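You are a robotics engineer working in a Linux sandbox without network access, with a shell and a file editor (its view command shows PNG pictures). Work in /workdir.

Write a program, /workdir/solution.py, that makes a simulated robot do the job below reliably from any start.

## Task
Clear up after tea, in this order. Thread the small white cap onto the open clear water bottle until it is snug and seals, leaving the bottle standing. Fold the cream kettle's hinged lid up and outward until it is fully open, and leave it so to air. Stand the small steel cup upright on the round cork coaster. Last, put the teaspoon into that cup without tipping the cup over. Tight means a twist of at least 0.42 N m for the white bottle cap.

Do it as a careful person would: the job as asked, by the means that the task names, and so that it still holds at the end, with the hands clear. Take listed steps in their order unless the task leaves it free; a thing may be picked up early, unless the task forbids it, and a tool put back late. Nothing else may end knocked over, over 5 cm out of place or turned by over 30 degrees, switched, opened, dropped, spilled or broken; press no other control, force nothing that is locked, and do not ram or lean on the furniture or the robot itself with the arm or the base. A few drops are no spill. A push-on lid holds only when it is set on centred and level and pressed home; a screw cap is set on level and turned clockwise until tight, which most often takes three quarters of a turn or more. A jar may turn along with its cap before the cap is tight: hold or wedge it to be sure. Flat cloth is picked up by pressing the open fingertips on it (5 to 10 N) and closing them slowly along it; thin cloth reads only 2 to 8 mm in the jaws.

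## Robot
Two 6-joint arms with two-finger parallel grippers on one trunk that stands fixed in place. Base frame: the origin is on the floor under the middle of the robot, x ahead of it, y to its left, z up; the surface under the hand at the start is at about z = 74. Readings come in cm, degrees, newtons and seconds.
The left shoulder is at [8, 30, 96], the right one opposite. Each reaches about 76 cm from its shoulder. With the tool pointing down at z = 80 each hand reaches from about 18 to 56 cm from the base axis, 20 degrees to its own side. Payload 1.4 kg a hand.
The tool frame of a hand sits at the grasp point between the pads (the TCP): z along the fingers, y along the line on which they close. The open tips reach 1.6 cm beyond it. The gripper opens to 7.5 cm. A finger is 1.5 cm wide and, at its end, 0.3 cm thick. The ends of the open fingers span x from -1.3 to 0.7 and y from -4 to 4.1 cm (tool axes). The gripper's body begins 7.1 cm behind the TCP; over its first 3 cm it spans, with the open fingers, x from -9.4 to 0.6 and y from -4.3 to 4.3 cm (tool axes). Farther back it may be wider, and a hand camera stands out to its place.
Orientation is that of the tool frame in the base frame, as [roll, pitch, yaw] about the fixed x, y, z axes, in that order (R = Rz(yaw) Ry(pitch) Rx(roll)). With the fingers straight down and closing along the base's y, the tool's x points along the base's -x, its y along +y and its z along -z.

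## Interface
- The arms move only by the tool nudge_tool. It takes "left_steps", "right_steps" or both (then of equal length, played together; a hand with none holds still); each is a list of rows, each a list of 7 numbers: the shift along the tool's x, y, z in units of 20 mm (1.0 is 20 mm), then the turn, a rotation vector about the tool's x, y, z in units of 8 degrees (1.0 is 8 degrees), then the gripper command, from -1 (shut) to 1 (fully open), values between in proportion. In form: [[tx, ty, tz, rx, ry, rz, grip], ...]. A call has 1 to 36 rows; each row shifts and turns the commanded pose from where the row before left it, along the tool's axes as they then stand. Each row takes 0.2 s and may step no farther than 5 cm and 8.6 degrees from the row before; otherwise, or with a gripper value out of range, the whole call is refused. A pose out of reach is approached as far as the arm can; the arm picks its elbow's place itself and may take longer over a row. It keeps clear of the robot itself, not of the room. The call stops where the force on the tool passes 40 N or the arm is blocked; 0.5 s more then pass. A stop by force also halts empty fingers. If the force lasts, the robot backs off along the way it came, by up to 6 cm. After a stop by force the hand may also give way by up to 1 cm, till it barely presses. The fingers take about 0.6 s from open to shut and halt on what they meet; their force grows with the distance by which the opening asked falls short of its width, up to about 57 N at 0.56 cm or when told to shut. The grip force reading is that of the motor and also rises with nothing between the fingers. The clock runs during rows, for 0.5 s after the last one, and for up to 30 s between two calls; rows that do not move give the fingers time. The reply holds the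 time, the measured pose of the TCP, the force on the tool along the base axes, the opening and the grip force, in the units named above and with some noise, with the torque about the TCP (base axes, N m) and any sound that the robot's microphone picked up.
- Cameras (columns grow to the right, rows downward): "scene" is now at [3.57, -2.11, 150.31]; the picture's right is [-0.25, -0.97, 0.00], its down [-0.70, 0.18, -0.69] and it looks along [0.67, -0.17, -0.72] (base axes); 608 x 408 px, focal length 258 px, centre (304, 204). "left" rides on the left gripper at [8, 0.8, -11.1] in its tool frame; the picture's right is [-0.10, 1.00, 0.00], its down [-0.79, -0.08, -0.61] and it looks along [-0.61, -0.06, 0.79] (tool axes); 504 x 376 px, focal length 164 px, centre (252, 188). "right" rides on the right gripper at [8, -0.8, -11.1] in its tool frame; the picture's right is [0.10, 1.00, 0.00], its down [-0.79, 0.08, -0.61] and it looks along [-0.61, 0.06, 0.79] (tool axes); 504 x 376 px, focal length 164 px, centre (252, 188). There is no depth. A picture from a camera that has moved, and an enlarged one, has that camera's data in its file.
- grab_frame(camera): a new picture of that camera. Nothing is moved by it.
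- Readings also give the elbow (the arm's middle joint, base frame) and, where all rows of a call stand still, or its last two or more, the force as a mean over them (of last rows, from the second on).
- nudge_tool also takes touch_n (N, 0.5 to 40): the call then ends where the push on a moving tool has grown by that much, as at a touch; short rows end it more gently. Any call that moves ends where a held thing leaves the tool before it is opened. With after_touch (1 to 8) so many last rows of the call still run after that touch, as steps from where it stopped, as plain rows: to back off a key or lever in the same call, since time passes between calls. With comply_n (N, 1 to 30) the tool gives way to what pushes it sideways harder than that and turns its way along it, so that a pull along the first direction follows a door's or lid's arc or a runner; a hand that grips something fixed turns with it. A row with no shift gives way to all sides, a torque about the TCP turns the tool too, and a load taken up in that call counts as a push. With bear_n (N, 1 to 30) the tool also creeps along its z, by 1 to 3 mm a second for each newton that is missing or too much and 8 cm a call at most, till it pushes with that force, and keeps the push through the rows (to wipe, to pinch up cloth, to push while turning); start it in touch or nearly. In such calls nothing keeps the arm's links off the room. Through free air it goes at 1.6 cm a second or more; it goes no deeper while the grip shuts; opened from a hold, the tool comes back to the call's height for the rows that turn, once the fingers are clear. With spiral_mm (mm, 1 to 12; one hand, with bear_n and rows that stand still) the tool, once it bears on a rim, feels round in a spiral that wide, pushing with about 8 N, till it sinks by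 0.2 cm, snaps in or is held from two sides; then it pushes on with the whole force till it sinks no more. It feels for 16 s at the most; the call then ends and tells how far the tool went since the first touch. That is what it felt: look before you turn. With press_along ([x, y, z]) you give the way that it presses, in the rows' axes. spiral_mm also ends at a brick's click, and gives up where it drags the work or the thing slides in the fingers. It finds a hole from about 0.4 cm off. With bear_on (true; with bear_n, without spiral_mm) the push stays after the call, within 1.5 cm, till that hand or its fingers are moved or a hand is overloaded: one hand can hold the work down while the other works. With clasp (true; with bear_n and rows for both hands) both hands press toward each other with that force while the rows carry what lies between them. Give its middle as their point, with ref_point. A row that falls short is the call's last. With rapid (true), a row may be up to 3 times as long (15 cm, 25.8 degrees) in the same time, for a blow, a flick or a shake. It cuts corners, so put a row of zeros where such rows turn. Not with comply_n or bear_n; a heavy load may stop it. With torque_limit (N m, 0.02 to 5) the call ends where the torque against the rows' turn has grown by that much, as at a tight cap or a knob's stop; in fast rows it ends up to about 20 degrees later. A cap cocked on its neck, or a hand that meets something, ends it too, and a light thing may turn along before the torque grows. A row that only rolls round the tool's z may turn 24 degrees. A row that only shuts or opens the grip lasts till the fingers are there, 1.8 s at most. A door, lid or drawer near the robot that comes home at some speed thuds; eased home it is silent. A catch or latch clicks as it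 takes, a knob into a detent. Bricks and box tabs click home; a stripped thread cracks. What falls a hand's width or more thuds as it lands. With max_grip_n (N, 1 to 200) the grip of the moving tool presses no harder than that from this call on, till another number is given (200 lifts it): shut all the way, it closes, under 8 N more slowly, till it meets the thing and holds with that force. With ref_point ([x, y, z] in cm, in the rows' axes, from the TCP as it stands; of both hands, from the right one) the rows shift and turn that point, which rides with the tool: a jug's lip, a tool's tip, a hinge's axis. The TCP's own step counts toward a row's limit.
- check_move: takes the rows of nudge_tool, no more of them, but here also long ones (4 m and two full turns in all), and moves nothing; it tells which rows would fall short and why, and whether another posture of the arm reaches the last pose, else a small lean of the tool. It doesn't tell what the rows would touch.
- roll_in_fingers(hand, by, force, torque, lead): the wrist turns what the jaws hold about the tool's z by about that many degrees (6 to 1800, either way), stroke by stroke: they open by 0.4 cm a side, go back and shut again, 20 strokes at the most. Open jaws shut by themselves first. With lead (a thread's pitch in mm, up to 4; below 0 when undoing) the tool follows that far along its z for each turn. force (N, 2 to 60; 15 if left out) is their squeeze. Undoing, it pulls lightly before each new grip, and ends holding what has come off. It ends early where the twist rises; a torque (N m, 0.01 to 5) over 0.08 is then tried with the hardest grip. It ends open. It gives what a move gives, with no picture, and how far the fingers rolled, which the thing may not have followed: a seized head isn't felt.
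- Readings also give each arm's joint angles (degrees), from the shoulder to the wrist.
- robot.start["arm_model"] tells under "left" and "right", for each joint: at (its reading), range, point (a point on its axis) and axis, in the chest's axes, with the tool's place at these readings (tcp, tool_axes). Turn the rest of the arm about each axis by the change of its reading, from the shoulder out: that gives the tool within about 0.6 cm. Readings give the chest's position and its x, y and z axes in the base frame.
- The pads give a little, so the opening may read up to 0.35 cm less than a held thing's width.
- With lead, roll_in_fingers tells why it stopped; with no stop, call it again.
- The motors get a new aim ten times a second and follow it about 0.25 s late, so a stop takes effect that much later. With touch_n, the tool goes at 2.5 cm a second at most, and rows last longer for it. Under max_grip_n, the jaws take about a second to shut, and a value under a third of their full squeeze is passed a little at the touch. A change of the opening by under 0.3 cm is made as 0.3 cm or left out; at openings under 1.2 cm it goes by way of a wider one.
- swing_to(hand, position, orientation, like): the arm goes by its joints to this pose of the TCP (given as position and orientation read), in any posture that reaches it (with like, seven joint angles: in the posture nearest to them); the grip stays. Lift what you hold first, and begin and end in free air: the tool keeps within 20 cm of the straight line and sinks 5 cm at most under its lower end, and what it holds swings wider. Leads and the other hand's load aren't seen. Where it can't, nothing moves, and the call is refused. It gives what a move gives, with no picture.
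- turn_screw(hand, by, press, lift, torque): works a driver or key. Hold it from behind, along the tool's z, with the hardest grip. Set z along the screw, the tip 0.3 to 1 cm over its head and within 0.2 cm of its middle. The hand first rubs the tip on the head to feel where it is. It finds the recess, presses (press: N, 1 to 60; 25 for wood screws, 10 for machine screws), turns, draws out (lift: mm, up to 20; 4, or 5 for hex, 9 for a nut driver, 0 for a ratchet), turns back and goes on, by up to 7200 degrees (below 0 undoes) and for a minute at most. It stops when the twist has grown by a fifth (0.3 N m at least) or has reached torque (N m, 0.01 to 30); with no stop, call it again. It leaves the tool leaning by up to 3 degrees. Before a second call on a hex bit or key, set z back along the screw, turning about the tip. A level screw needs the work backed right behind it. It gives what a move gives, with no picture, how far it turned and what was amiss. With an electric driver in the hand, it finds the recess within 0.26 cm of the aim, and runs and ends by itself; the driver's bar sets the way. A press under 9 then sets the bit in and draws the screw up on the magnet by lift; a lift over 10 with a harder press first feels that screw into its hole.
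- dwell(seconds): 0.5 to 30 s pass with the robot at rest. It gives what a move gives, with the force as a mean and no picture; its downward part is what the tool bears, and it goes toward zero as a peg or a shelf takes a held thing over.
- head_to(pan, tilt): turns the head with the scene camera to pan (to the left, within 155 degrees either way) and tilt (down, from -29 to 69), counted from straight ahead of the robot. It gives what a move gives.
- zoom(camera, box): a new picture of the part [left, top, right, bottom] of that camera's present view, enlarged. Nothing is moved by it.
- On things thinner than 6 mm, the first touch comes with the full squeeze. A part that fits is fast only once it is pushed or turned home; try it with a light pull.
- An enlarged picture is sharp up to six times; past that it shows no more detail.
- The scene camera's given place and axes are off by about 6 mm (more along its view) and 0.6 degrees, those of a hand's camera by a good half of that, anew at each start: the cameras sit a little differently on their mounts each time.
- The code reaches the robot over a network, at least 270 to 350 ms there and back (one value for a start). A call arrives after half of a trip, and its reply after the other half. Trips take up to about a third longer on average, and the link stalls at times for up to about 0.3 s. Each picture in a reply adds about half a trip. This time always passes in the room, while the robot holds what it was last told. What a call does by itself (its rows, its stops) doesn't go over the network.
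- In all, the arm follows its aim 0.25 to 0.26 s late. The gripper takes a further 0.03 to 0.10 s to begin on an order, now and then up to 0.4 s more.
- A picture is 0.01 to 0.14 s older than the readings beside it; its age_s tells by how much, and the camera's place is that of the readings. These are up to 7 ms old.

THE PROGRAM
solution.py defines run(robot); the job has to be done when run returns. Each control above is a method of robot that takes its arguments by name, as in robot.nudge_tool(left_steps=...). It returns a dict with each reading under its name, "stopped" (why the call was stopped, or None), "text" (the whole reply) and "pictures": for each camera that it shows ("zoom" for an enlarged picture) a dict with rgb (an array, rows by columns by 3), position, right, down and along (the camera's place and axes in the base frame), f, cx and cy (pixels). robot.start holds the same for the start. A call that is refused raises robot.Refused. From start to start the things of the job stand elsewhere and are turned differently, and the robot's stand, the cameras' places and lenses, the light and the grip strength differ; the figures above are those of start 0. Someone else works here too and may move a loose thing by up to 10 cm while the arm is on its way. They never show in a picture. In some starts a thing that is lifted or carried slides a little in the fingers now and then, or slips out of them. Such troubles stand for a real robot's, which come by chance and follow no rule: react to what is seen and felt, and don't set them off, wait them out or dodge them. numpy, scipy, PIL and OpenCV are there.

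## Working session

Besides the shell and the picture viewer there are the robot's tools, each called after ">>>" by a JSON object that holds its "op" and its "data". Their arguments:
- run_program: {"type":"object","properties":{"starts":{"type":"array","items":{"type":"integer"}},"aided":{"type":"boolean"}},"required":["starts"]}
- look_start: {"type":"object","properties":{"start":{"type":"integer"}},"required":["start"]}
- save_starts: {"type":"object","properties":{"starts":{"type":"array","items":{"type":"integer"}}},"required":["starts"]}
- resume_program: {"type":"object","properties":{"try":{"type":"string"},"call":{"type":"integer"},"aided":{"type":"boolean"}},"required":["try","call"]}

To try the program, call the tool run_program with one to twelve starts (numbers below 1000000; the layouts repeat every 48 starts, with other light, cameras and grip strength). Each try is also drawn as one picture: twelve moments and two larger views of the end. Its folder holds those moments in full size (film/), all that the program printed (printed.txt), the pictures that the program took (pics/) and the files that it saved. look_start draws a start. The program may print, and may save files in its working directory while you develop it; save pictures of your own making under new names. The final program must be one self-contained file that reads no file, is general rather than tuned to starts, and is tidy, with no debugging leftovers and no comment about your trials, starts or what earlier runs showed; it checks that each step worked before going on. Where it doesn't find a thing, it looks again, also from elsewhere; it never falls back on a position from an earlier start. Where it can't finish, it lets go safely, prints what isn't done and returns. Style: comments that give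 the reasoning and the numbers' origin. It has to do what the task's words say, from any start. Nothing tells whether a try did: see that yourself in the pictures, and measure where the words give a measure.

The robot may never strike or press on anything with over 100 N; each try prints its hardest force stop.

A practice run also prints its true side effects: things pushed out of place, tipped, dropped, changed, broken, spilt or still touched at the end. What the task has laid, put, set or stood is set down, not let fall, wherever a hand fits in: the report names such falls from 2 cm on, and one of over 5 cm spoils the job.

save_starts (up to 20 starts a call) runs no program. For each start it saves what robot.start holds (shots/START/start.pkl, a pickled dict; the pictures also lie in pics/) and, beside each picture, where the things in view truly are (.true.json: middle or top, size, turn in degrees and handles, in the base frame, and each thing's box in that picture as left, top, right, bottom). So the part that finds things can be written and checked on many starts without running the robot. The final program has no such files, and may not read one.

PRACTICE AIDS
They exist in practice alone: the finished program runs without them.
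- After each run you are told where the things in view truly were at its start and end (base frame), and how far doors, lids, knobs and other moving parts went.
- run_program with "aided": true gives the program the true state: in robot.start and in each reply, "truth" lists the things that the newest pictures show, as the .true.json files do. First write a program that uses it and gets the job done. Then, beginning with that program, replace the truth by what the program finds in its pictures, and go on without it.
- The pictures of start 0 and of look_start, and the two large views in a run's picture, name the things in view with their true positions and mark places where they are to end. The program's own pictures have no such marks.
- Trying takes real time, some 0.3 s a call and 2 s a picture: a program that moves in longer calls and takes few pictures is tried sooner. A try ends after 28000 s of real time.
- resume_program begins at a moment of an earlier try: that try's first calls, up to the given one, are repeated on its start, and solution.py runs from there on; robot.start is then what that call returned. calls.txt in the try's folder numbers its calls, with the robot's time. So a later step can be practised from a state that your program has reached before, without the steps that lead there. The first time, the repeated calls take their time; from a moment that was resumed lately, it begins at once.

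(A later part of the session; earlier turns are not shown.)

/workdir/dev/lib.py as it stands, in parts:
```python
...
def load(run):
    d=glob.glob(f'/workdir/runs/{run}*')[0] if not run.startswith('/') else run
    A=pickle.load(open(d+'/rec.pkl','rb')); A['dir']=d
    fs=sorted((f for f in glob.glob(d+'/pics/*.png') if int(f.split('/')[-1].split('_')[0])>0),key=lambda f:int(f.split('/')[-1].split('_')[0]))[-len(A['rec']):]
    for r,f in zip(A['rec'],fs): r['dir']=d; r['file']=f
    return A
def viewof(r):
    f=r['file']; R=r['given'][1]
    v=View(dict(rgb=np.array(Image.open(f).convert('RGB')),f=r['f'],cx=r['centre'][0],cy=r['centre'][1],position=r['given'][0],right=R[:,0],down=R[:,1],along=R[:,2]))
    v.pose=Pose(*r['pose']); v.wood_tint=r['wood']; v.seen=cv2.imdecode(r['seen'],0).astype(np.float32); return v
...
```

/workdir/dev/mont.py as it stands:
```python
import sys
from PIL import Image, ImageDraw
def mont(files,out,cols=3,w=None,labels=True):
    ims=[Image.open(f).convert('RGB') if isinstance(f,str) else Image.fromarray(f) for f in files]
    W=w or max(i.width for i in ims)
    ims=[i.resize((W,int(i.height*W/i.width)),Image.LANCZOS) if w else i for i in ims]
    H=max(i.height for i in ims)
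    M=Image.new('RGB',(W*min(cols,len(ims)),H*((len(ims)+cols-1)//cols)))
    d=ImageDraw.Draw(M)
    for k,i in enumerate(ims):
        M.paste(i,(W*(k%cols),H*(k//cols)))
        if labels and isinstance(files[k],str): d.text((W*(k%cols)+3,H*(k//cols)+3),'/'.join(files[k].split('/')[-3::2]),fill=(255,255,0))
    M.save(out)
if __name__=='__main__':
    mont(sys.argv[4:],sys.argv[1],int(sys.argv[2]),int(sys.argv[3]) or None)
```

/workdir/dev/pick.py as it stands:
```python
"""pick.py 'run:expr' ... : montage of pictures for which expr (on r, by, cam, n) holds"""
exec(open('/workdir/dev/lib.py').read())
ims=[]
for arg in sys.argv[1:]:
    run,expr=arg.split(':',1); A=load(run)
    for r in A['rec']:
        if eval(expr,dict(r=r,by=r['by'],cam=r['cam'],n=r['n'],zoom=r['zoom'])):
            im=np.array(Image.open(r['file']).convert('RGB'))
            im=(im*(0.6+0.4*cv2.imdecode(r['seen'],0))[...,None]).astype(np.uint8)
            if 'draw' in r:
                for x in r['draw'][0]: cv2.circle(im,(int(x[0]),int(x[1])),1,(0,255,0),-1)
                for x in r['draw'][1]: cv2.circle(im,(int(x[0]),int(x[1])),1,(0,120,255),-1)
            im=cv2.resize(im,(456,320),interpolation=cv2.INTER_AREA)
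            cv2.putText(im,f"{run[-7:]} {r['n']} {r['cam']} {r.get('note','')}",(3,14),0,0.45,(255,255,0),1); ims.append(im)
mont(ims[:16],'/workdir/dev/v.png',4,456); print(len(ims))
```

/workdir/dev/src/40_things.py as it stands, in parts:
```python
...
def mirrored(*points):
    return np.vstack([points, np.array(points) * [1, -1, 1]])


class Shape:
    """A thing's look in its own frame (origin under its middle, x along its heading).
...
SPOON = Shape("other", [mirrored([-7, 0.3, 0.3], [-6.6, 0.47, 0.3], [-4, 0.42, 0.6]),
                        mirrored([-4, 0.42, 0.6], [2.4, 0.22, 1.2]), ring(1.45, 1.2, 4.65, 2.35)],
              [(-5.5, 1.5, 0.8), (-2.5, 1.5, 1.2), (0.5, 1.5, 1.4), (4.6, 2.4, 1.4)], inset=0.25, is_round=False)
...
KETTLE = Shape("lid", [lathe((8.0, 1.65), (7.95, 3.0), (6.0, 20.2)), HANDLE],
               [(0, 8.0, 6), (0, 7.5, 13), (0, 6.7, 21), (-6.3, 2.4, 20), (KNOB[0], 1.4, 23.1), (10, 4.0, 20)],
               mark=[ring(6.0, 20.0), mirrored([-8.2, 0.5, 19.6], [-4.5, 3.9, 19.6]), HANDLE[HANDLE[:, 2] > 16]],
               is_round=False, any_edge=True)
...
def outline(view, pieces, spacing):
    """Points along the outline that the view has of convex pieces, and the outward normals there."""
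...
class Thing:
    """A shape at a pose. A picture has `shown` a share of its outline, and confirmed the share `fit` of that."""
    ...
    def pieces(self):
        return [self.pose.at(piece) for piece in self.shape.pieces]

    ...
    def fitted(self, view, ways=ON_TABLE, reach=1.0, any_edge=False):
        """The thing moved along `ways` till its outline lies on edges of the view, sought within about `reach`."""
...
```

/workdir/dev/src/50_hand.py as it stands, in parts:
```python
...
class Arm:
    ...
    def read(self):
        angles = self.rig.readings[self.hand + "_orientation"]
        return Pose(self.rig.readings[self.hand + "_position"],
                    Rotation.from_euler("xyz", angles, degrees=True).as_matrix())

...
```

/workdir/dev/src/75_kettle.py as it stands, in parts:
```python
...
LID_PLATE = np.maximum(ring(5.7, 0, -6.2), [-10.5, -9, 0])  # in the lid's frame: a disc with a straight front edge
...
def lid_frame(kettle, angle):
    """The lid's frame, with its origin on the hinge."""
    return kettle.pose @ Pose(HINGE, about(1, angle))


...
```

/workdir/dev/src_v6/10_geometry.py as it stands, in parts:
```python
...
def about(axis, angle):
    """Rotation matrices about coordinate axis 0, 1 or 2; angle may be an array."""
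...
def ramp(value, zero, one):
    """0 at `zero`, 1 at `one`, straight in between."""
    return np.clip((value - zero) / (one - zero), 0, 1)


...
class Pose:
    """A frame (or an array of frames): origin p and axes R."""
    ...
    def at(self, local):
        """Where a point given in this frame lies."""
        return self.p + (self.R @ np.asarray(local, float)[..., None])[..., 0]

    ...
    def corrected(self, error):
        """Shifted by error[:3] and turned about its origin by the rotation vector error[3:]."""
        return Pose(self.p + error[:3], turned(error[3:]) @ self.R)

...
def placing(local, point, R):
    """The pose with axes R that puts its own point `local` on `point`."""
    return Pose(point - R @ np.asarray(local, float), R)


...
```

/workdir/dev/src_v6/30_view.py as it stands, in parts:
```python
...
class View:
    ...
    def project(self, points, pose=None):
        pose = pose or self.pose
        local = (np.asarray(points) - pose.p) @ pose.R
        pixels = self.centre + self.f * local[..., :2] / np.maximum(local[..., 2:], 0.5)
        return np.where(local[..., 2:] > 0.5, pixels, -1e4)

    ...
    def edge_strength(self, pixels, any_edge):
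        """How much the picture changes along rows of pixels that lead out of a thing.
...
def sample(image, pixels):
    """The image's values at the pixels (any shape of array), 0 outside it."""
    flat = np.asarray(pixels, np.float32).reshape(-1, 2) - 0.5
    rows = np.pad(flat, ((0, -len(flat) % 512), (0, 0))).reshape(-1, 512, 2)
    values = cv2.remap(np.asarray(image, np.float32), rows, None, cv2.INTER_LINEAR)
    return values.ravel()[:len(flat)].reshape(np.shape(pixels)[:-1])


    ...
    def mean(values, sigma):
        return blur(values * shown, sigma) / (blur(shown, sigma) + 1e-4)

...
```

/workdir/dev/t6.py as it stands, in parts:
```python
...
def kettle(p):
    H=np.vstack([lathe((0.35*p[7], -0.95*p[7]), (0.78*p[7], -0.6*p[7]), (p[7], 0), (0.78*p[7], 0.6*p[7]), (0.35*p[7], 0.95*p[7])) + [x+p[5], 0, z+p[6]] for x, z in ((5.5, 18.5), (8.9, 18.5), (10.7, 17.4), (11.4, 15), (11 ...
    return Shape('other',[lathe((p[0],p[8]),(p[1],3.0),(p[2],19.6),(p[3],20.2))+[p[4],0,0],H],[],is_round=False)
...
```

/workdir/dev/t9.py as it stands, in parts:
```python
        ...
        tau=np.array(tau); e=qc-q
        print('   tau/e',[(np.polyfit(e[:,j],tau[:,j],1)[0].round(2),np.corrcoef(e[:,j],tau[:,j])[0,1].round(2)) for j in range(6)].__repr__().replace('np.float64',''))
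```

```bash
cd /workdir && python3 dev/pick.py "030_start12:'see_load' in by" "030_start2:'see_load' in by" "030_start8:'see_load' in by" && grep -h "^in hand" runs/030*/log.txt | sed 's/np.float64//g' | tr -s ' ' | cut -c1-170
```

```text
14
in hand cap 4.16 [(1.0), (1.0)] 0.6 [ 0.04 -0.26 -0.05 -0. 0.29 0. ] [50.08 19.67 76.48] white bottle cap:[50.3, 18.9, 77.1] y-179.0 t1
in hand cap 4.16 [(0.93), (0.93)] 0.53 [-0.06 -0.06 0.08 0. 0.37 -0. ] [40.38 19.39 93.56] white bottle cap:[40.6, 18.6, 94.3] y-54.0 t1
in hand cup 0.61 [(1.0), (1.0)] 0.55 [-0.82 0.13 0.14 0. 0.05 -0. ] [ 43.19 -36.03 76.5 ] steel cup:[43.1, -35.8, 79.3] y-52.0 t3
in hand cup 0.54 [(0.96), (0.96)] 0.56 [ 0.71 -0.07 0.04 -0. 7.49 0. ] [41.54 -2.78 77.48] steel cup:[41.6, -2.9, 80.3] y-25.0 t9
in hand spoon 0.67 [(0.97), (0.97)] 0.67 [ 0.09 -0.05 0.16 0. -1.9 -0. ] [30.4 -1.2 76.47] teaspoon:[30.6, -1.7, 77.2] y68.0 t1
in hand spoon 0.67 [(0.77), (0.61)] 0.67 [-0.08 -0.01 0.28 -0. -2.59 -0. ] [41.08 -8.11 85.03] teaspoon:[41.3, -7.9, 85.6] y89.0 t41
in hand cap 4.23 [(0.86), (0.86)] 0.76 [ 0.21 -0.01 0.13 -0. 8.92 -0. ] [57.53 26.45 76.52] white bottle cap:[57.3, 25.9, 77.6] y-179.0 t2
in hand cap 4.23 [(0.71), (0.45)] 0.71 [-0.06 0.01 -0.05 -0. 0.35 -0. ] [62.56 18.5 94.22] white bottle cap:[62.3, 18.2, 95.1] y-135.0 t10
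in hand cup 0.59 [(1.0), (1.0)] 0.57 [-0.08 0.01 0.08 -0. 3.84 0. ] [ 52.21 -16.59 76.41] steel cup:[52.1, -17.0, 79.0] y48.0 t3
in hand cup 0.59 [(0.91), (0.91)] 0.55 [-0.43 -0.09 0.25 -0. -0.94 0. ] [51.44 3.19 77.31] steel cup:[51.2, 3.4, 80.2] y48.0 t3
in hand spoon 0.7 [(0.99), (0.99)] 0.69 [-0.02 0. 0.27 0. -0.61 0. ] [37.04 1.13 76.35] teaspoon:[37.1, 1.1, 77.2] y-101.0 t0
in hand spoon 0.7 [(0.84), (0.85)] 0.69 [-0.05 -0. 0.21 0. -0.94 0. ] [53.31 9.45 85.36] teaspoon:[53.1, 8.6, 86.0] y-105.0 t43
in hand cap 4.2 [(1.0), (0.65)] 0.67 [-0. -0.09 -0.06 -0. 0.14 -0. ] [56.33 16.16 76.88] white bottle cap:[55.4, 15.9, 77.6] y180.0 t0
in hand cap 4.2 [(0.94), (0.94)] 0.67 [-0.03 -0.02 0.03 0. -0.24 -0. ] [57.19 4.16 94.11] white bottle cap:[56.4, 4.1, 94.8] y-142.0 t1
in hand cup 0.59 [(1.0), (1.0)] 0.56 [-0.49 -0.1 0.32 0. 0.12 -0. ] [ 44.48 -26.37 76.49] steel cup:[43.6, -26.5, 79.4] y-70.0 t2
in hand cup 0.59 [(0.92), (0.92)] 0.56 [ 0.09 0.01 0.05 -0. 0.47 -0. ] [ 47.13 -13.89 77.74] steel cup:[46.2, -14.1, 80.6] y-70.0 t2
in hand spoon 0.73 [(0.96), (0.96)] 0.24 [-0.16 -0.03 -0.01 0. 1.27 -0. ] [ 33.68 -13.84 76.89] teaspoon:[33.1, -13.8, 77.6] y62.0 t2
in hand spoon 0.7 [(1.0), (1.0)] 0.21 [-0.12 0.01 -0.2 -0. -1.66 0. ] [ 49.62 -18.81 85.25] teaspoon:[48.9, -18.8, 85.6] y121.0 t47
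in hand cap 4.21 [(1.0), (1.0)] 0.61 [ 0.16 0.03 -0.08 -0. -0.5 -0. ] [50.82 25.98 76.71] white bottle cap:[50.6, 25.9, 77.4] y-180.0 t0
in hand cap 4.21 [(0.97), (0.97)] 0.55 [-0.09 0. 0.16 0. 0.88 -0. ] [39.71 24.23 93.65] white bottle cap:[39.6, 24.0, 94.6] y-49.0 t0
in hand cup 0.65 [(1.0), (0.98)] 0.54 [-0.65 0.09 0.1 -0. 0.38 -0. ] [ 35.21 -17.28 76.14] steel cup:[34.8, -16.8, 78.7] y153.0 t3
in hand cup 0.65 [(0.78), (0.82)] 0.53 [-0.14 0.03 0.09 0. 0.1 0. ] [45.26 0.4 77.83] steel cup:[44.7, 0.4, 80.7] y-165.0 t3
in hand spoon 0.68 [(0.64), (0.61)] 0.7 [ 0.08 0.15 0.19 -0. -1.13 -0. ] [31.47 -4.22 76.61] teaspoon:[31.5, -4.1, 77.5] y43.0 t18
in hand spoon 0.68 [(0.55), (0.6)] 0.71 [ 0.15 0.07 0.23 -0. -1.71 0. ] [45.31 -5.28 85.23] teaspoon:[45.4, -4.3, 85.8] y94.0 t49
in hand cap 4.18 [(1.0), (1.0)] 0.67 [ 0.28 0.04 0.15 -0. 0.5 -0. ] [51.05 20.86 76.58] white bottle cap:[51.3, 20.9, 77.5] y180.0 t0
in hand cap 4.18 [(1.0), (1.0)] 0.59 [-0.06 -0.03 0.08 0. 0.69 0. ] [38.82 8.76 93.61] white bottle cap:[38.8, 8.8, 94.5] y-102.0 t1
in hand cup 0.64 [(0.87), (0.91)] 0.54 [-0.68 -0.13 0.41 -0. 2.26 -0. ] [ 47.3 -34.56 76.41] steel cup:[47.1, -34.0, 79.4] y-3.0 t3
in hand cup 0.61 [(0.8), (0.8)] 0.54 [-0.22 -0.02 -0.06 -0. -2.11 0. ] [44.97 -7.31 77.68] steel cup:[44.5, -6.7, 80.6] y-4.0 t2
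in hand spoon 0.67 [(1.0), (1.0)] 0.65 [ 0.12 0.23 0.31 -0. -0.32 0. ] [28.02 -7.49 76.48] teaspoon:[28.2, -7.3, 77.5] y85.0 t2
in hand spoon 0.67 [(0.85), (0.79)] 0.64 [-0.01 0.03 0.2 0. -1.33 0. ] [ 42.85 -11.61 85.51] teaspoon:[43.3, -10.7, 86.1] y76.0 t43
in hand cap 4.21 [(0.97), (0.6)] 0.67 [ 0. 0.01 -0.06 -0. -0. -0. ] [51.34 24.24 76.85] white bottle cap:[51.0, 24.9, 77.6] y-180.0 t0
in hand cap 4.21 [(0.77), (0.68)] 0.67 [-0.02 -0. 0.03 -0. 0.01 -0. ] [58.56 12.28 94.18] white bottle cap:[58.2, 13.2, 95.0] y-129.0 t1
```

View /workdir/dev/v.png

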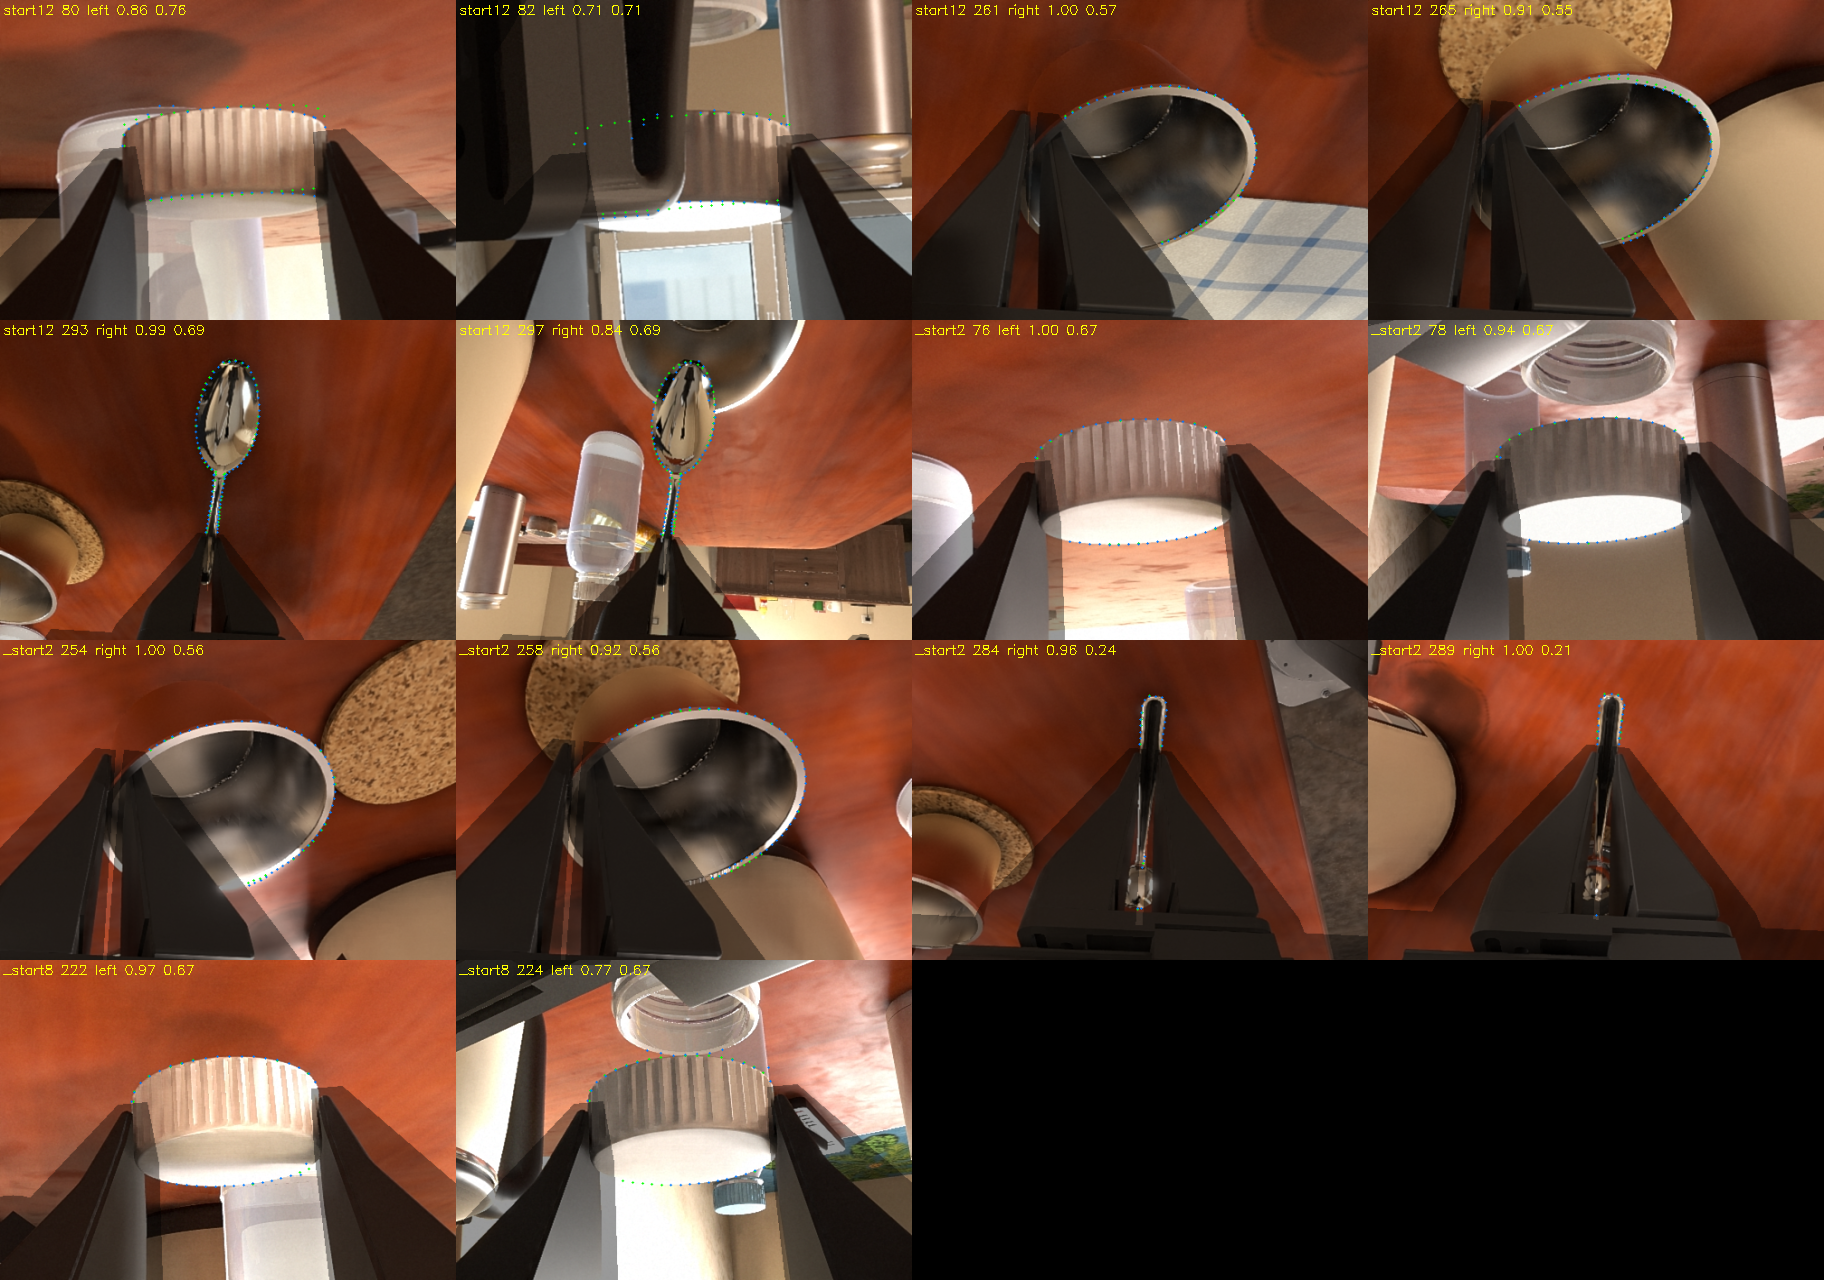

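```bash
cd /workdir && f=runs/030_start2/log.txt; n=$(grep -n "^spoon plan" $f | head -1| cut -d: -f1); sed -n "$n,$((n+42))p" $f | sed 's/np.float64//g' | tr -s ' ' | cut -c1-200; grep -h "^spot spoon\|^found spoon" runs/030_start{11,4,5,12}/log.txt | awk '$7<75 && $6>76' | cut -c1-140
```

```text
spoon plan right 0.0 0.0 120.0 2.55
 #273 456.6 r n=1 [ 26.93 -37.81 97.14] F [2.9, -0.6, 0.6] T [0.02, -0.08, -0.06] g 2.97 0.0 
 #274 461.7 r n=21 [ 31.54 -16.52 81.49] F [-0.2, -0.4, 1.9] T [0.04, 0.07, -0.06] g 2.97 0.1 
 #275 462.9 r n=1 [ 31.55 -16.79 81.58] F [-3.1, -1.2, -0.2] T [0.04, 0.02, -0.05] g 2.97 0.0 
again spoon right [ 33.55 -13.61 74. ] [ 33.55 -13.81 74. ] 0.82 0.95 teaspoon:[33.0, -13.7, 74.7] y62.0 t0
 #278 465.6 r n=3 [ 32.02 -16.98 78.31] F [2.0, 0.0, 1.6] T [0.02, 0.12, 0.02] g 2.97 0.0 
again spoon right [ 33.55 -13.81 74. ] [ 33.54 -13.84 74. ] 0.81 1.0 teaspoon:[33.0, -13.7, 74.7] y62.0 t0
 #281 468.6 r n=5 [ 31.86 -16.98 75.9 ] F [-0.9, -0.4, 2.3] T [-0.05, 0.07, -0.02] g 2.97 0.1 
 #282 470.7 r n=1 [ 31.86 -16.99 75.8 ] F [-0.2, 0.2, 1.4] T [-0.05, -0.02, -0.01] g 0.73 24.4 {'max_grip_n': 25} 
 #283 472.4 r n=4 [ 31.9 -17.1 78.68] F [0.9, 0.8, -2.3] T [-0.02, -0.02, -0.02] g 0.73 24.6 
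in hand spoon 0.73 [(0.96), (0.96)] 0.24 [-0.16 -0.03 -0.01 0. 1.27 -0. ] [ 33.68 -13.84 76.89] teaspoon:[33.1, -13.8, 77.6] y62.0 t2
 #285 477.0 r n=16 [ 50.48 -20.34 89.26] F [1.0, 2.4, -0.4] T [-0.01, 0.0, -0.05] g 0.7 24.3 
again cup right [ 47.02 -14.39 74.6 ] [ 47.02 -14.39 74.6 ] 0.0 0.0 steel cup:[46.3, -14.4, 77.2] y-70.0 t0
again cup scene [ 47.02 -14.39 74.6 ] [ 47.04 -14.4 74.6 ] 0.97 0.42 steel cup:[46.3, -14.4, 77.2] y-70.0 t0
in hand spoon 0.7 [(1.0), (1.0)] 0.21 [-0.12 0.01 -0.2 -0. -1.66 0. ] [ 49.62 -18.81 85.25] teaspoon:[48.9, -18.8, 85.6] y121.0 t47
 #290 481.2 r n=5 [ 50.55 -20.41 86.52] F [-0.1, 0.3, -0.2] T [0.02, -0.06, 0.0] g 0.0 45.1 stopped in row 4 (right hand): the held thing left the tool; the commanded pose is now the measured one
SETBACK the spoon slipped out of the fingers
spot kettle scene [ 65.51 -10.02 74. ] 0.89 0.45 kettle:[68.6, -10.1, 83.8] y-1.0 t0
spot bottle scene [57.22 4.39 74. ] 0.99 1.0 water bottle:[56.4, 4.3, 82.9] y-33.0 t0
spot coaster scene [ 47.25 -14.04 74. ] 0.99 0.57 coaster:[46.6, -14.1, 74.3] y19.0 t0
spot cup scene [ 47.05 -14.49 74.6 ] 0.75 0.17 steel cup:[46.3, -14.5, 77.2] y-70.0 t0
spot spoon scene [ 49.74 -18.93 74. ] 0.0 0.0 teaspoon:[48.2, -16.8, 79.5] y137.0 t41
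 #301 494.3 r n=1 [ 50.55 -20.41 86.52] F [0.2, -0.2, -0.6] T [-0.02, 0.01, -0.04] g 0.0 45.3 
 #302 495.6 r n=1 [ 50.55 -20.42 86.52] F [0.2, -0.2, 0.4] T [0.02, 0.04, 0.0] g 2.42 0.1 
 #303 498.0 r n=8 [ 48.18 -16.28 91.56] F [-0.3, -0.3, -2.4] T [-0.05, -0.01, 0.03] g 2.42 0.0 
 #304 505.1 r n=31 [ 26.84 -37.98 97.01] F [4.3, -1.4, 2.0] T [-0.06, 0.04, 0.05] g 2.42 0.1 
spot kettle scene [ 66.2 -10.09 74. ] 0.81 1.0 kettle:[68.6, -10.1, 83.8] y-1.0 t0
spot bottle scene [57.21 4.39 74. ] 0.99 1.0 water bottle:[56.4, 4.3, 82.9] y-33.0 t0
spot coaster scene [ 47.27 -14.03 74. ] 0.99 0.66 coaster:[46.6, -14.1, 74.3] y19.0 t0
spot cup scene [ 47.04 -14.48 74.6 ] 0.96 1.0 steel cup:[46.3, -14.5, 77.2] y-70.0 t0
spot spoon scene [ 49.74 -18.93 74. ] 0.0 0.4 teaspoon:[48.2, -16.8, 79.5] y137.0 t41
found spoon scene [ 54.14 -19.51 74. ] 0.79 0.55 teaspoon:[48.2, -16.8, 79.5] y137.0 t41
lid 82.0 0.32 kettle:[68.6, -10.1, 83.8] y-1.0 t0 kettle lid:[70.7, -10.1, 99.6] yNone tNone
STEP open the kettle's lid
spot kettle scene [ 66.2 -10.1 74. ] 0.77 1.0 kettle:[68.6, -10.1, 83.8] y-1.0 t0
lid 82.0 0.28 kettle:[68.6, -10.1, 83.8] y-1.0 t0 kettle lid:[70.7, -10.1, 99.6] yNone tNone
take the knob right 25.0 70.0 3.31
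press left -55.0 82.0 0.89
prop left -40.0 86.0 2.46
push right 25.0 82.0 2.38
 #315 515.5 r n=1 [ 26.77 -37.98 96.98] F [0.6, 0.0, -0.2] T [-0.06, 0.0, 0.02] g 5.0 0.0 
 #316 521.0 r n=23 [ 61.75 -13.35 98.52] F [1.1, -0.6, 2.6] T [-0.07, 0.08, -0.04] g 5.0 0.2 
again kettle scene [ 66.2 -10.1 74. ] [ 66.19 -10.09 74. ] 0.75 0.87 kettle:[68.6, -10.1, 83.8] y-1.0 t0
```

```bash
cd /workdir && for f in runs/029_start3 runs/030_start{11,4,5,12}; do echo $f; n=$(grep -n "^in hand spoon" $f/log.txt | tail -1| cut -d: -f1); sed -n "$n,$((n+25))p" $f/log.txt | grep "^spot spoon\|^found\|^spot cup" | cut -c1-140; done; python3 dev/pick.py "030_start11:r.get('name') in('spoon',) and n>262" "030_start4:r.get('name') in('spoon',) and n>262" "030_start5:r.get('name') in('spoon',) and n>258" "030_start2:r.get('name') in('spoon','cup') and 304<n<316"
```

```text
runs/029_start3
spot spoon right [51.53 -5.18 79.4 ] 1.0 0.33 teaspoon:[53.6, -6.3, 79.4] y151.0 t40
spot cup scene [50.91 -4.68 74.6 ] 1.0 0.6 steel cup:[51.0, -4.9, 77.2] y105.0 t0
spot spoon scene [50.81 -5.14 79.4 ] 0.71 0.39 teaspoon:[53.6, -6.3, 79.4] y151.0 t40
runs/030_start11
spot spoon left [41.38 -4.47 79.4 ] 1.0 0.35 teaspoon:[41.5, -6.2, 79.5] y88.0 t40
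spot cup scene [41.52 -2.9  74.6 ] 1.0 0.54 steel cup:[41.6, -3.3, 77.2] y-24.0 t0
spot spoon scene [40.03 -3.69 79.4 ] 0.68 0.33 teaspoon:[41.5, -6.2, 79.5] y88.0 t40
runs/030_start4
spot spoon left [45.33 -2.25 79.4 ] 0.8 0.38 teaspoon:[45.0, -2.4, 79.4] y96.0 t40
spot cup scene [45.01  0.1  74.6 ] 1.0 0.52 steel cup:[44.8, 0.5, 77.2] y-173.0 t0
spot spoon scene [44.99 -3.52 79.4 ] 0.98 0.42 teaspoon:[45.0, -2.4, 79.4] y96.0 t40
runs/030_start5
spot spoon left [43.44 -9.35 79.4 ] 0.82 0.37 teaspoon:[43.5, -9.0, 79.4] y77.0 t40
spot cup scene [44.39 -6.51 74.6 ] 1.0 0.62 steel cup:[44.4, -6.2, 77.2] y-4.0 t0
spot spoon scene [ 42.92 -10.08  79.4 ] 1.0 0.42 teaspoon:[43.5, -9.0, 79.4] y77.0 t40
runs/030_start12
spot spoon right [51.84  5.38 79.4 ] 0.95 0.38 teaspoon:[52.1, 6.9, 79.4] y-106.0 t40
spot cup scene [51.52  4.29 74.6 ] 1.0 0.53 steel cup:[51.3, 4.1, 77.2] y48.0 t0
spot spoon scene [50.3   4.81 79.4 ] 0.74 0.35 teaspoon:[52.1, 6.9, 79.4] y-106.0 t40
18
```

View /workdir/dev/v.png

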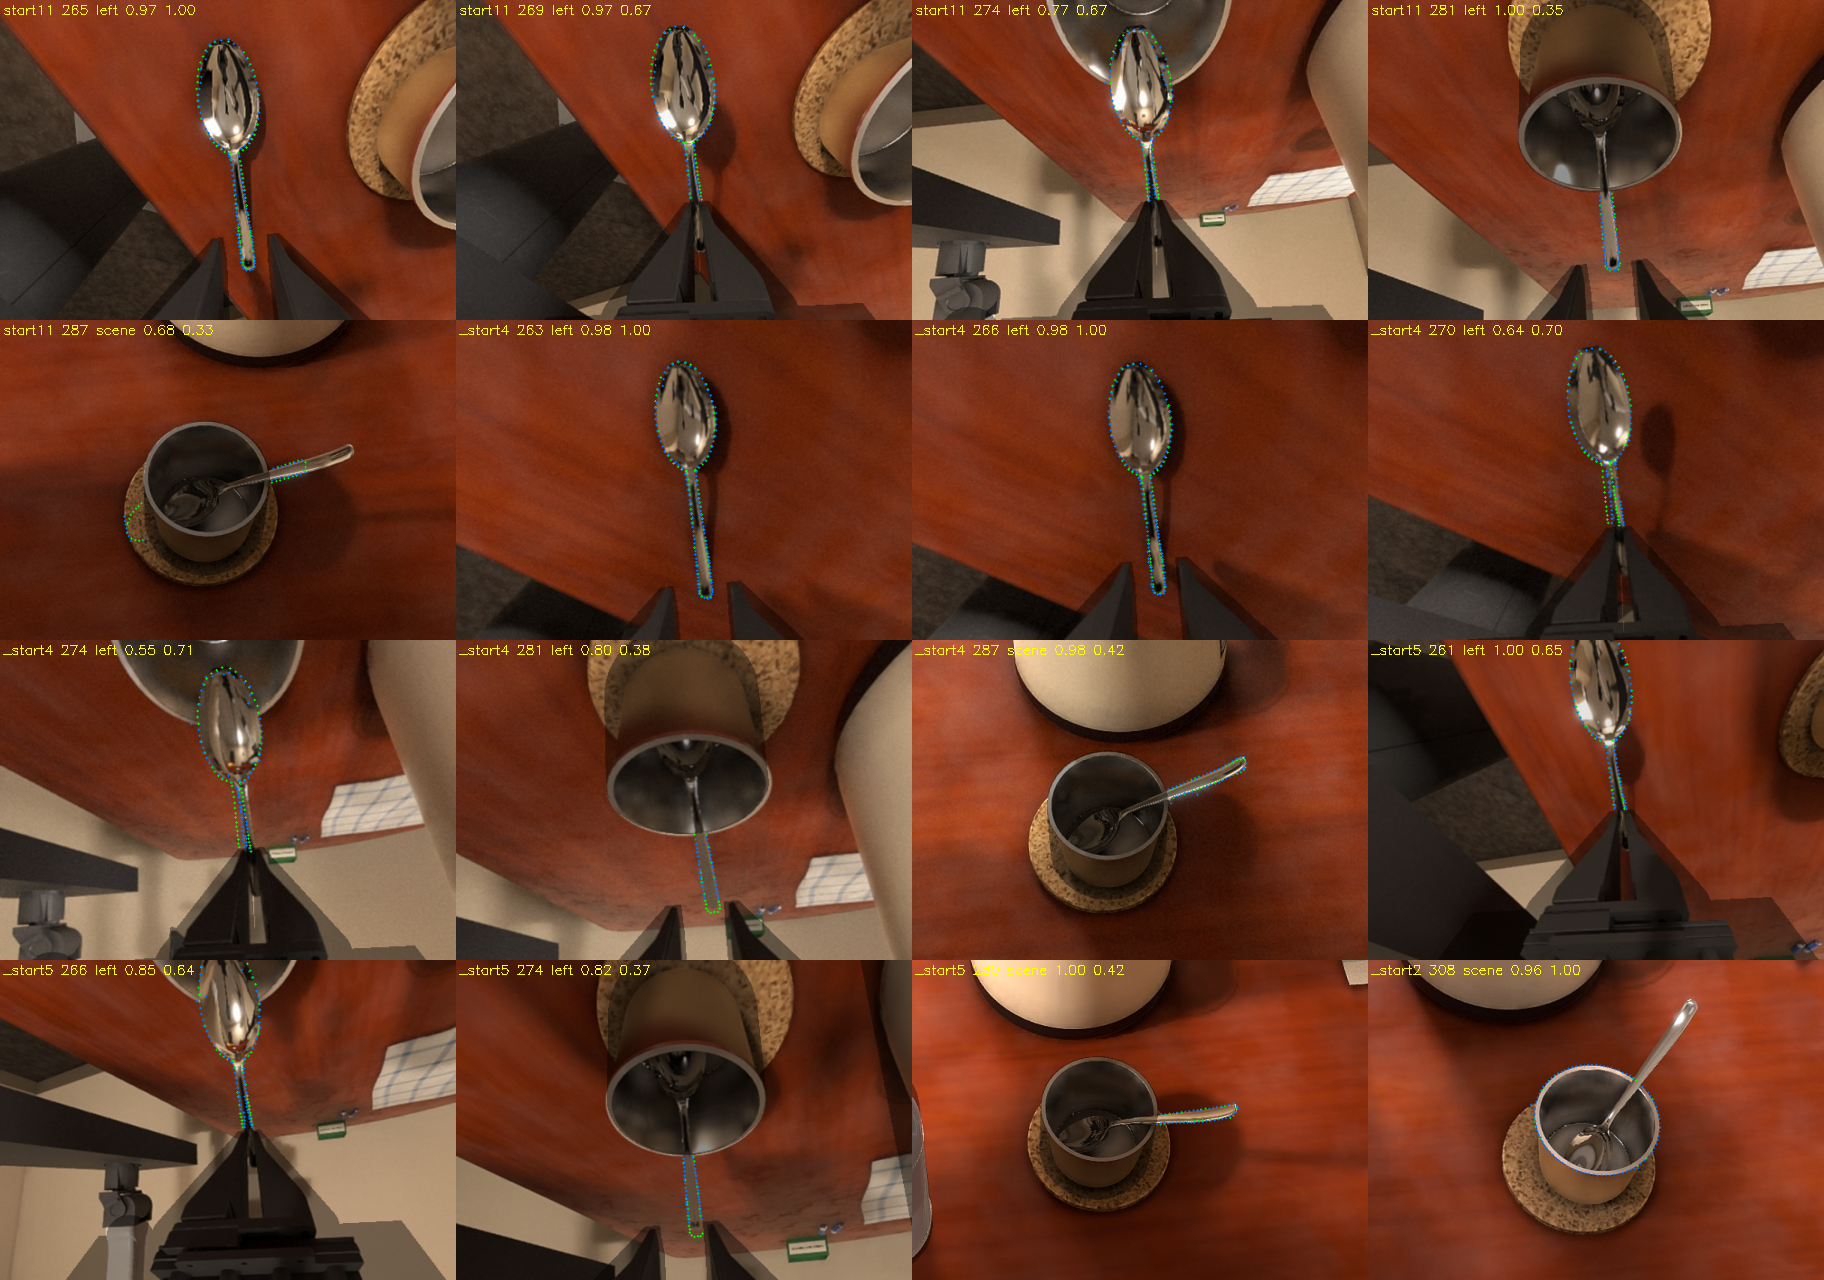

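```bash
cd /workdir && cat > dev/t33.py <<'E'
exec(open('/workdir/dev/lib.py').read())
def lid_scores(view,kettle):
    best=(0,)
    for turn in np.arange(-6,6.1,2):
        k=Thing(KETTLE,kettle.corrected(np.r_[0,0,0,0,0,turn]))
        for angle in np.arange(62,92,2.):
            points, normals = outline(view, [lid_frame(k, angle).at(LID_PLATE)], 0.3)
            inside, outside = (sample(view.tint[..., 2], view.project(points + way * normals)) for way in (-0.3, 0.3))
            best=max(best,(ramp(outside - inside, 0, 0.6).mean(),angle,turn))
    return best
for d in sorted(glob.glob('/workdir/runs/029*')+glob.glob('/workdir/runs/030*')):
    A=load(d); yaw=None; out=[]
    for r in A['rec']:
        if r.get('name')=='kettle':
            if yaw is None: yaw=r['thing'][1]
            if r['fit']>0.6: p=r['thing'][0]
        if 'see_lid' in r['by'][:3] and len(out)<6:
            s=lid_scores(viewof(r),Pose(p,yaw)); out.append(f"{r['truth']['kettle lid']['centre'][2]}:{s[0]:.2f}/{s[1]:.0f}/{s[2]:.0f}")
    print(d[-11:],out)
E
python3 dev/t33.py
```

```text
029_start11 []
/029_start3 ['93.9:0.25/76/6', '93.9:0.24/76/6', '99.6:0.86/84/-2', '99.6:0.87/82/-2', '99.6:0.86/84/-2']
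030_start11 ['93.9:0.20/86/-2', '93.9:0.21/88/-2', '99.6:0.90/82/0', '99.6:0.90/82/0', '99.6:0.90/82/0']
030_start12 ['93.9:0.23/72/-2', '93.9:0.22/72/-2', '99.6:0.92/82/-2', '99.6:0.92/82/-2', '99.6:0.92/82/-2', '99.6:0.92/82/-2']
/030_start2 ['93.9:0.17/86/-6', '93.9:0.17/86/-6', '99.6:0.90/80/-2', '99.6:0.90/80/-2', '99.6:0.90/80/-2', '99.6:0.90/80/-2']
/030_start4 ['93.9:0.12/62/-2', '93.9:0.12/62/-2', '99.6:0.92/84/-2', '99.6:0.92/84/-2', '99.6:0.92/84/-2']
/030_start5 ['93.9:0.15/64/2', '93.9:0.15/64/2', '99.6:0.90/84/0', '99.6:0.90/84/0', '99.6:0.90/84/0']
/030_start8 ['93.9:0.16/88/-4', '93.9:0.16/88/-4', '94.2:0.14/88/6', '94.2:0.14/88/6', '99.6:0.90/80/0', '99.6:0.91/80/0']
```

```bash
cd /workdir && cat > dev/t34.py <<'E'
exec(open('/workdir/dev/lib.py').read())
REST=placing([0,0,0.7],[-2.95,0,4.85],about(1,40))
LEAN=Shape("other",[REST.at(SPOON.pieces[0]),REST.at(mirrored([-4,0.42,0.6],[-0.8,0.32,0.9]))],[(-4.5,1.5,7.5)],is_round=False,any_edge=True)
def scan_lean(view,cup):
    sc=[]
    for h in np.arange(0,360,2.):
        t=Thing(LEAN,Pose(cup,about(2,h)))
        points,normals=outline(view,t.pieces(),0.25)
        steps=np.linspace(-0.375,0.375,19)
        px=view.project(points[:,None]+steps[:,None]*normals[:,None])
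        e=view.edge_strength(px,True)[:,5:14].max(1)*sample(view.seen,px[:,9])
        sc.append(e.mean())
    sc=np.array(sc); h=sc.argmax()*2.
    t=Thing(LEAN,Pose(cup,about(2,h))).fitted(view,np.diag([.3,.3,.3,2,2,3.]),0.3)
    return h,sc.max(),np.median(sc),t.fit,t.shown
for d in sorted(glob.glob('/workdir/runs/029_start3')+glob.glob('/workdir/runs/030*')):
    A=load(d); out=[]; cup=None; neg=0;pos=0
    for r in A['rec']:
        if r.get('name')=='cup' and r['fit']>0.6: cup=r['thing'][0]
        if r.get('name') in('cup','spoon') and cup is not None and 'teaspoon' in r['truth'] and 'see_load' not in r['by']:
            T=r['truth']['teaspoon']; inn=abs(T['centre'][2]-79.4)<0.3
            if r['name']=='spoon' and not inn: continue
            if (inn and pos>2) or (not inn and (neg>3 or r['cam']!='scene')): continue
            pos+=inn; neg+=not inn
            v=viewof(r); v.seen[:]=1
            t=time.time(); s=scan_lean(v,cup); out.append(f"{'IN' if inn else 'no'} {r['cam'][0]} {T['yaw']%360 if inn else ''}:{s[0]:.0f} {s[1]:.2f}/{s[2]:.2f} f{s[3]:.2f} s{s[4]:.2f}")
    print(d[-11:],' | '.join(out),round(time.time()-t,2))
E
python3 dev/t34.py
```

```text
/029_start3 no s :38 0.17/0.12 f0.40 s1.00 | no s :300 0.17/0.12 f0.33 s1.00 | no s :300 0.18/0.12 f0.42 s1.00 | no s :300 0.17/0.12 f0.56 s1.00 | IN r 151.0:150 0.25/0.12 f0.96 s1.00 | IN s 151.0:150 0.37/0.15 f0.95 s1.00 | IN s 151.0:150 0.37/0.14 f0.96 s1.00 0.11
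030_start11 no s :302 0.19/0.15 f0.65 s1.00 | no s :354 0.19/0.15 f0.69 s1.00 | no s :302 0.19/0.15 f0.62 s1.00 | no s :354 0.19/0.15 f0.55 s1.00 | IN l 88.0:90 0.31/0.14 f0.90 s1.00 | IN s 88.0:88 0.39/0.16 f1.00 s1.00 | IN s 88.0:88 0.39/0.16 f0.96 s1.00 0.1
030_start12 no s :96 0.19/0.12 f0.21 s1.00 | no s :98 0.19/0.13 f0.22 s1.00 | no s :98 0.19/0.12 f0.19 s1.00 | no s :98 0.19/0.13 f0.20 s1.00 | IN r 254.0:254 0.32/0.14 f0.98 s1.00 | IN s 254.0:256 0.32/0.14 f0.92 s1.00 | IN s 254.0:256 0.32/0.14 f0.94 s1.00 0.11
/030_start2 no s :192 0.20/0.12 f0.27 s1.00 | no s :192 0.20/0.13 f0.25 s1.00 | no s :192 0.19/0.10 f0.22 s1.00 | no s :0 0.16/0.12 f0.24 s1.00 | IN s 137.0:124 0.24/0.13 f0.55 s1.00 | IN s 137.0:124 0.24/0.13 f0.55 s1.00 | IN s 137.0:0 0.00/0.00 f0.00 s0.00 0.11
/030_start4 no s :0 0.20/0.14 f0.61 s1.00 | no s :356 0.19/0.14 f0.56 s1.00 | no s :0 0.19/0.14 f0.72 s1.00 | no s :354 0.19/0.15 f0.64 s1.00 | IN l 96.0:278 0.29/0.14 f0.65 s1.00 | IN s 96.0:92 0.35/0.16 f0.98 s1.00 | IN s 96.0:92 0.35/0.16 f0.94 s1.00 0.1
/030_start5 no s :8 0.16/0.12 f0.28 s1.00 | no s :264 0.16/0.12 f0.27 s1.00 | no s :68 0.25/0.11 f0.29 s1.00 | no s :304 0.17/0.13 f0.42 s1.00 | IN l 77.0:270 0.25/0.15 f0.57 s1.00 | IN s 77.0:72 0.45/0.14 f0.94 s1.00 | IN s 77.0:72 0.45/0.14 f0.94 s1.00 0.11
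/030_start8 no s :2 0.19/0.13 f0.64 s1.00 | no s :2 0.19/0.13 f0.57 s1.00 | no s :358 0.25/0.12 f0.46 s1.00 | no s :2 0.19/0.13 f0.77 s1.00 0.11
```

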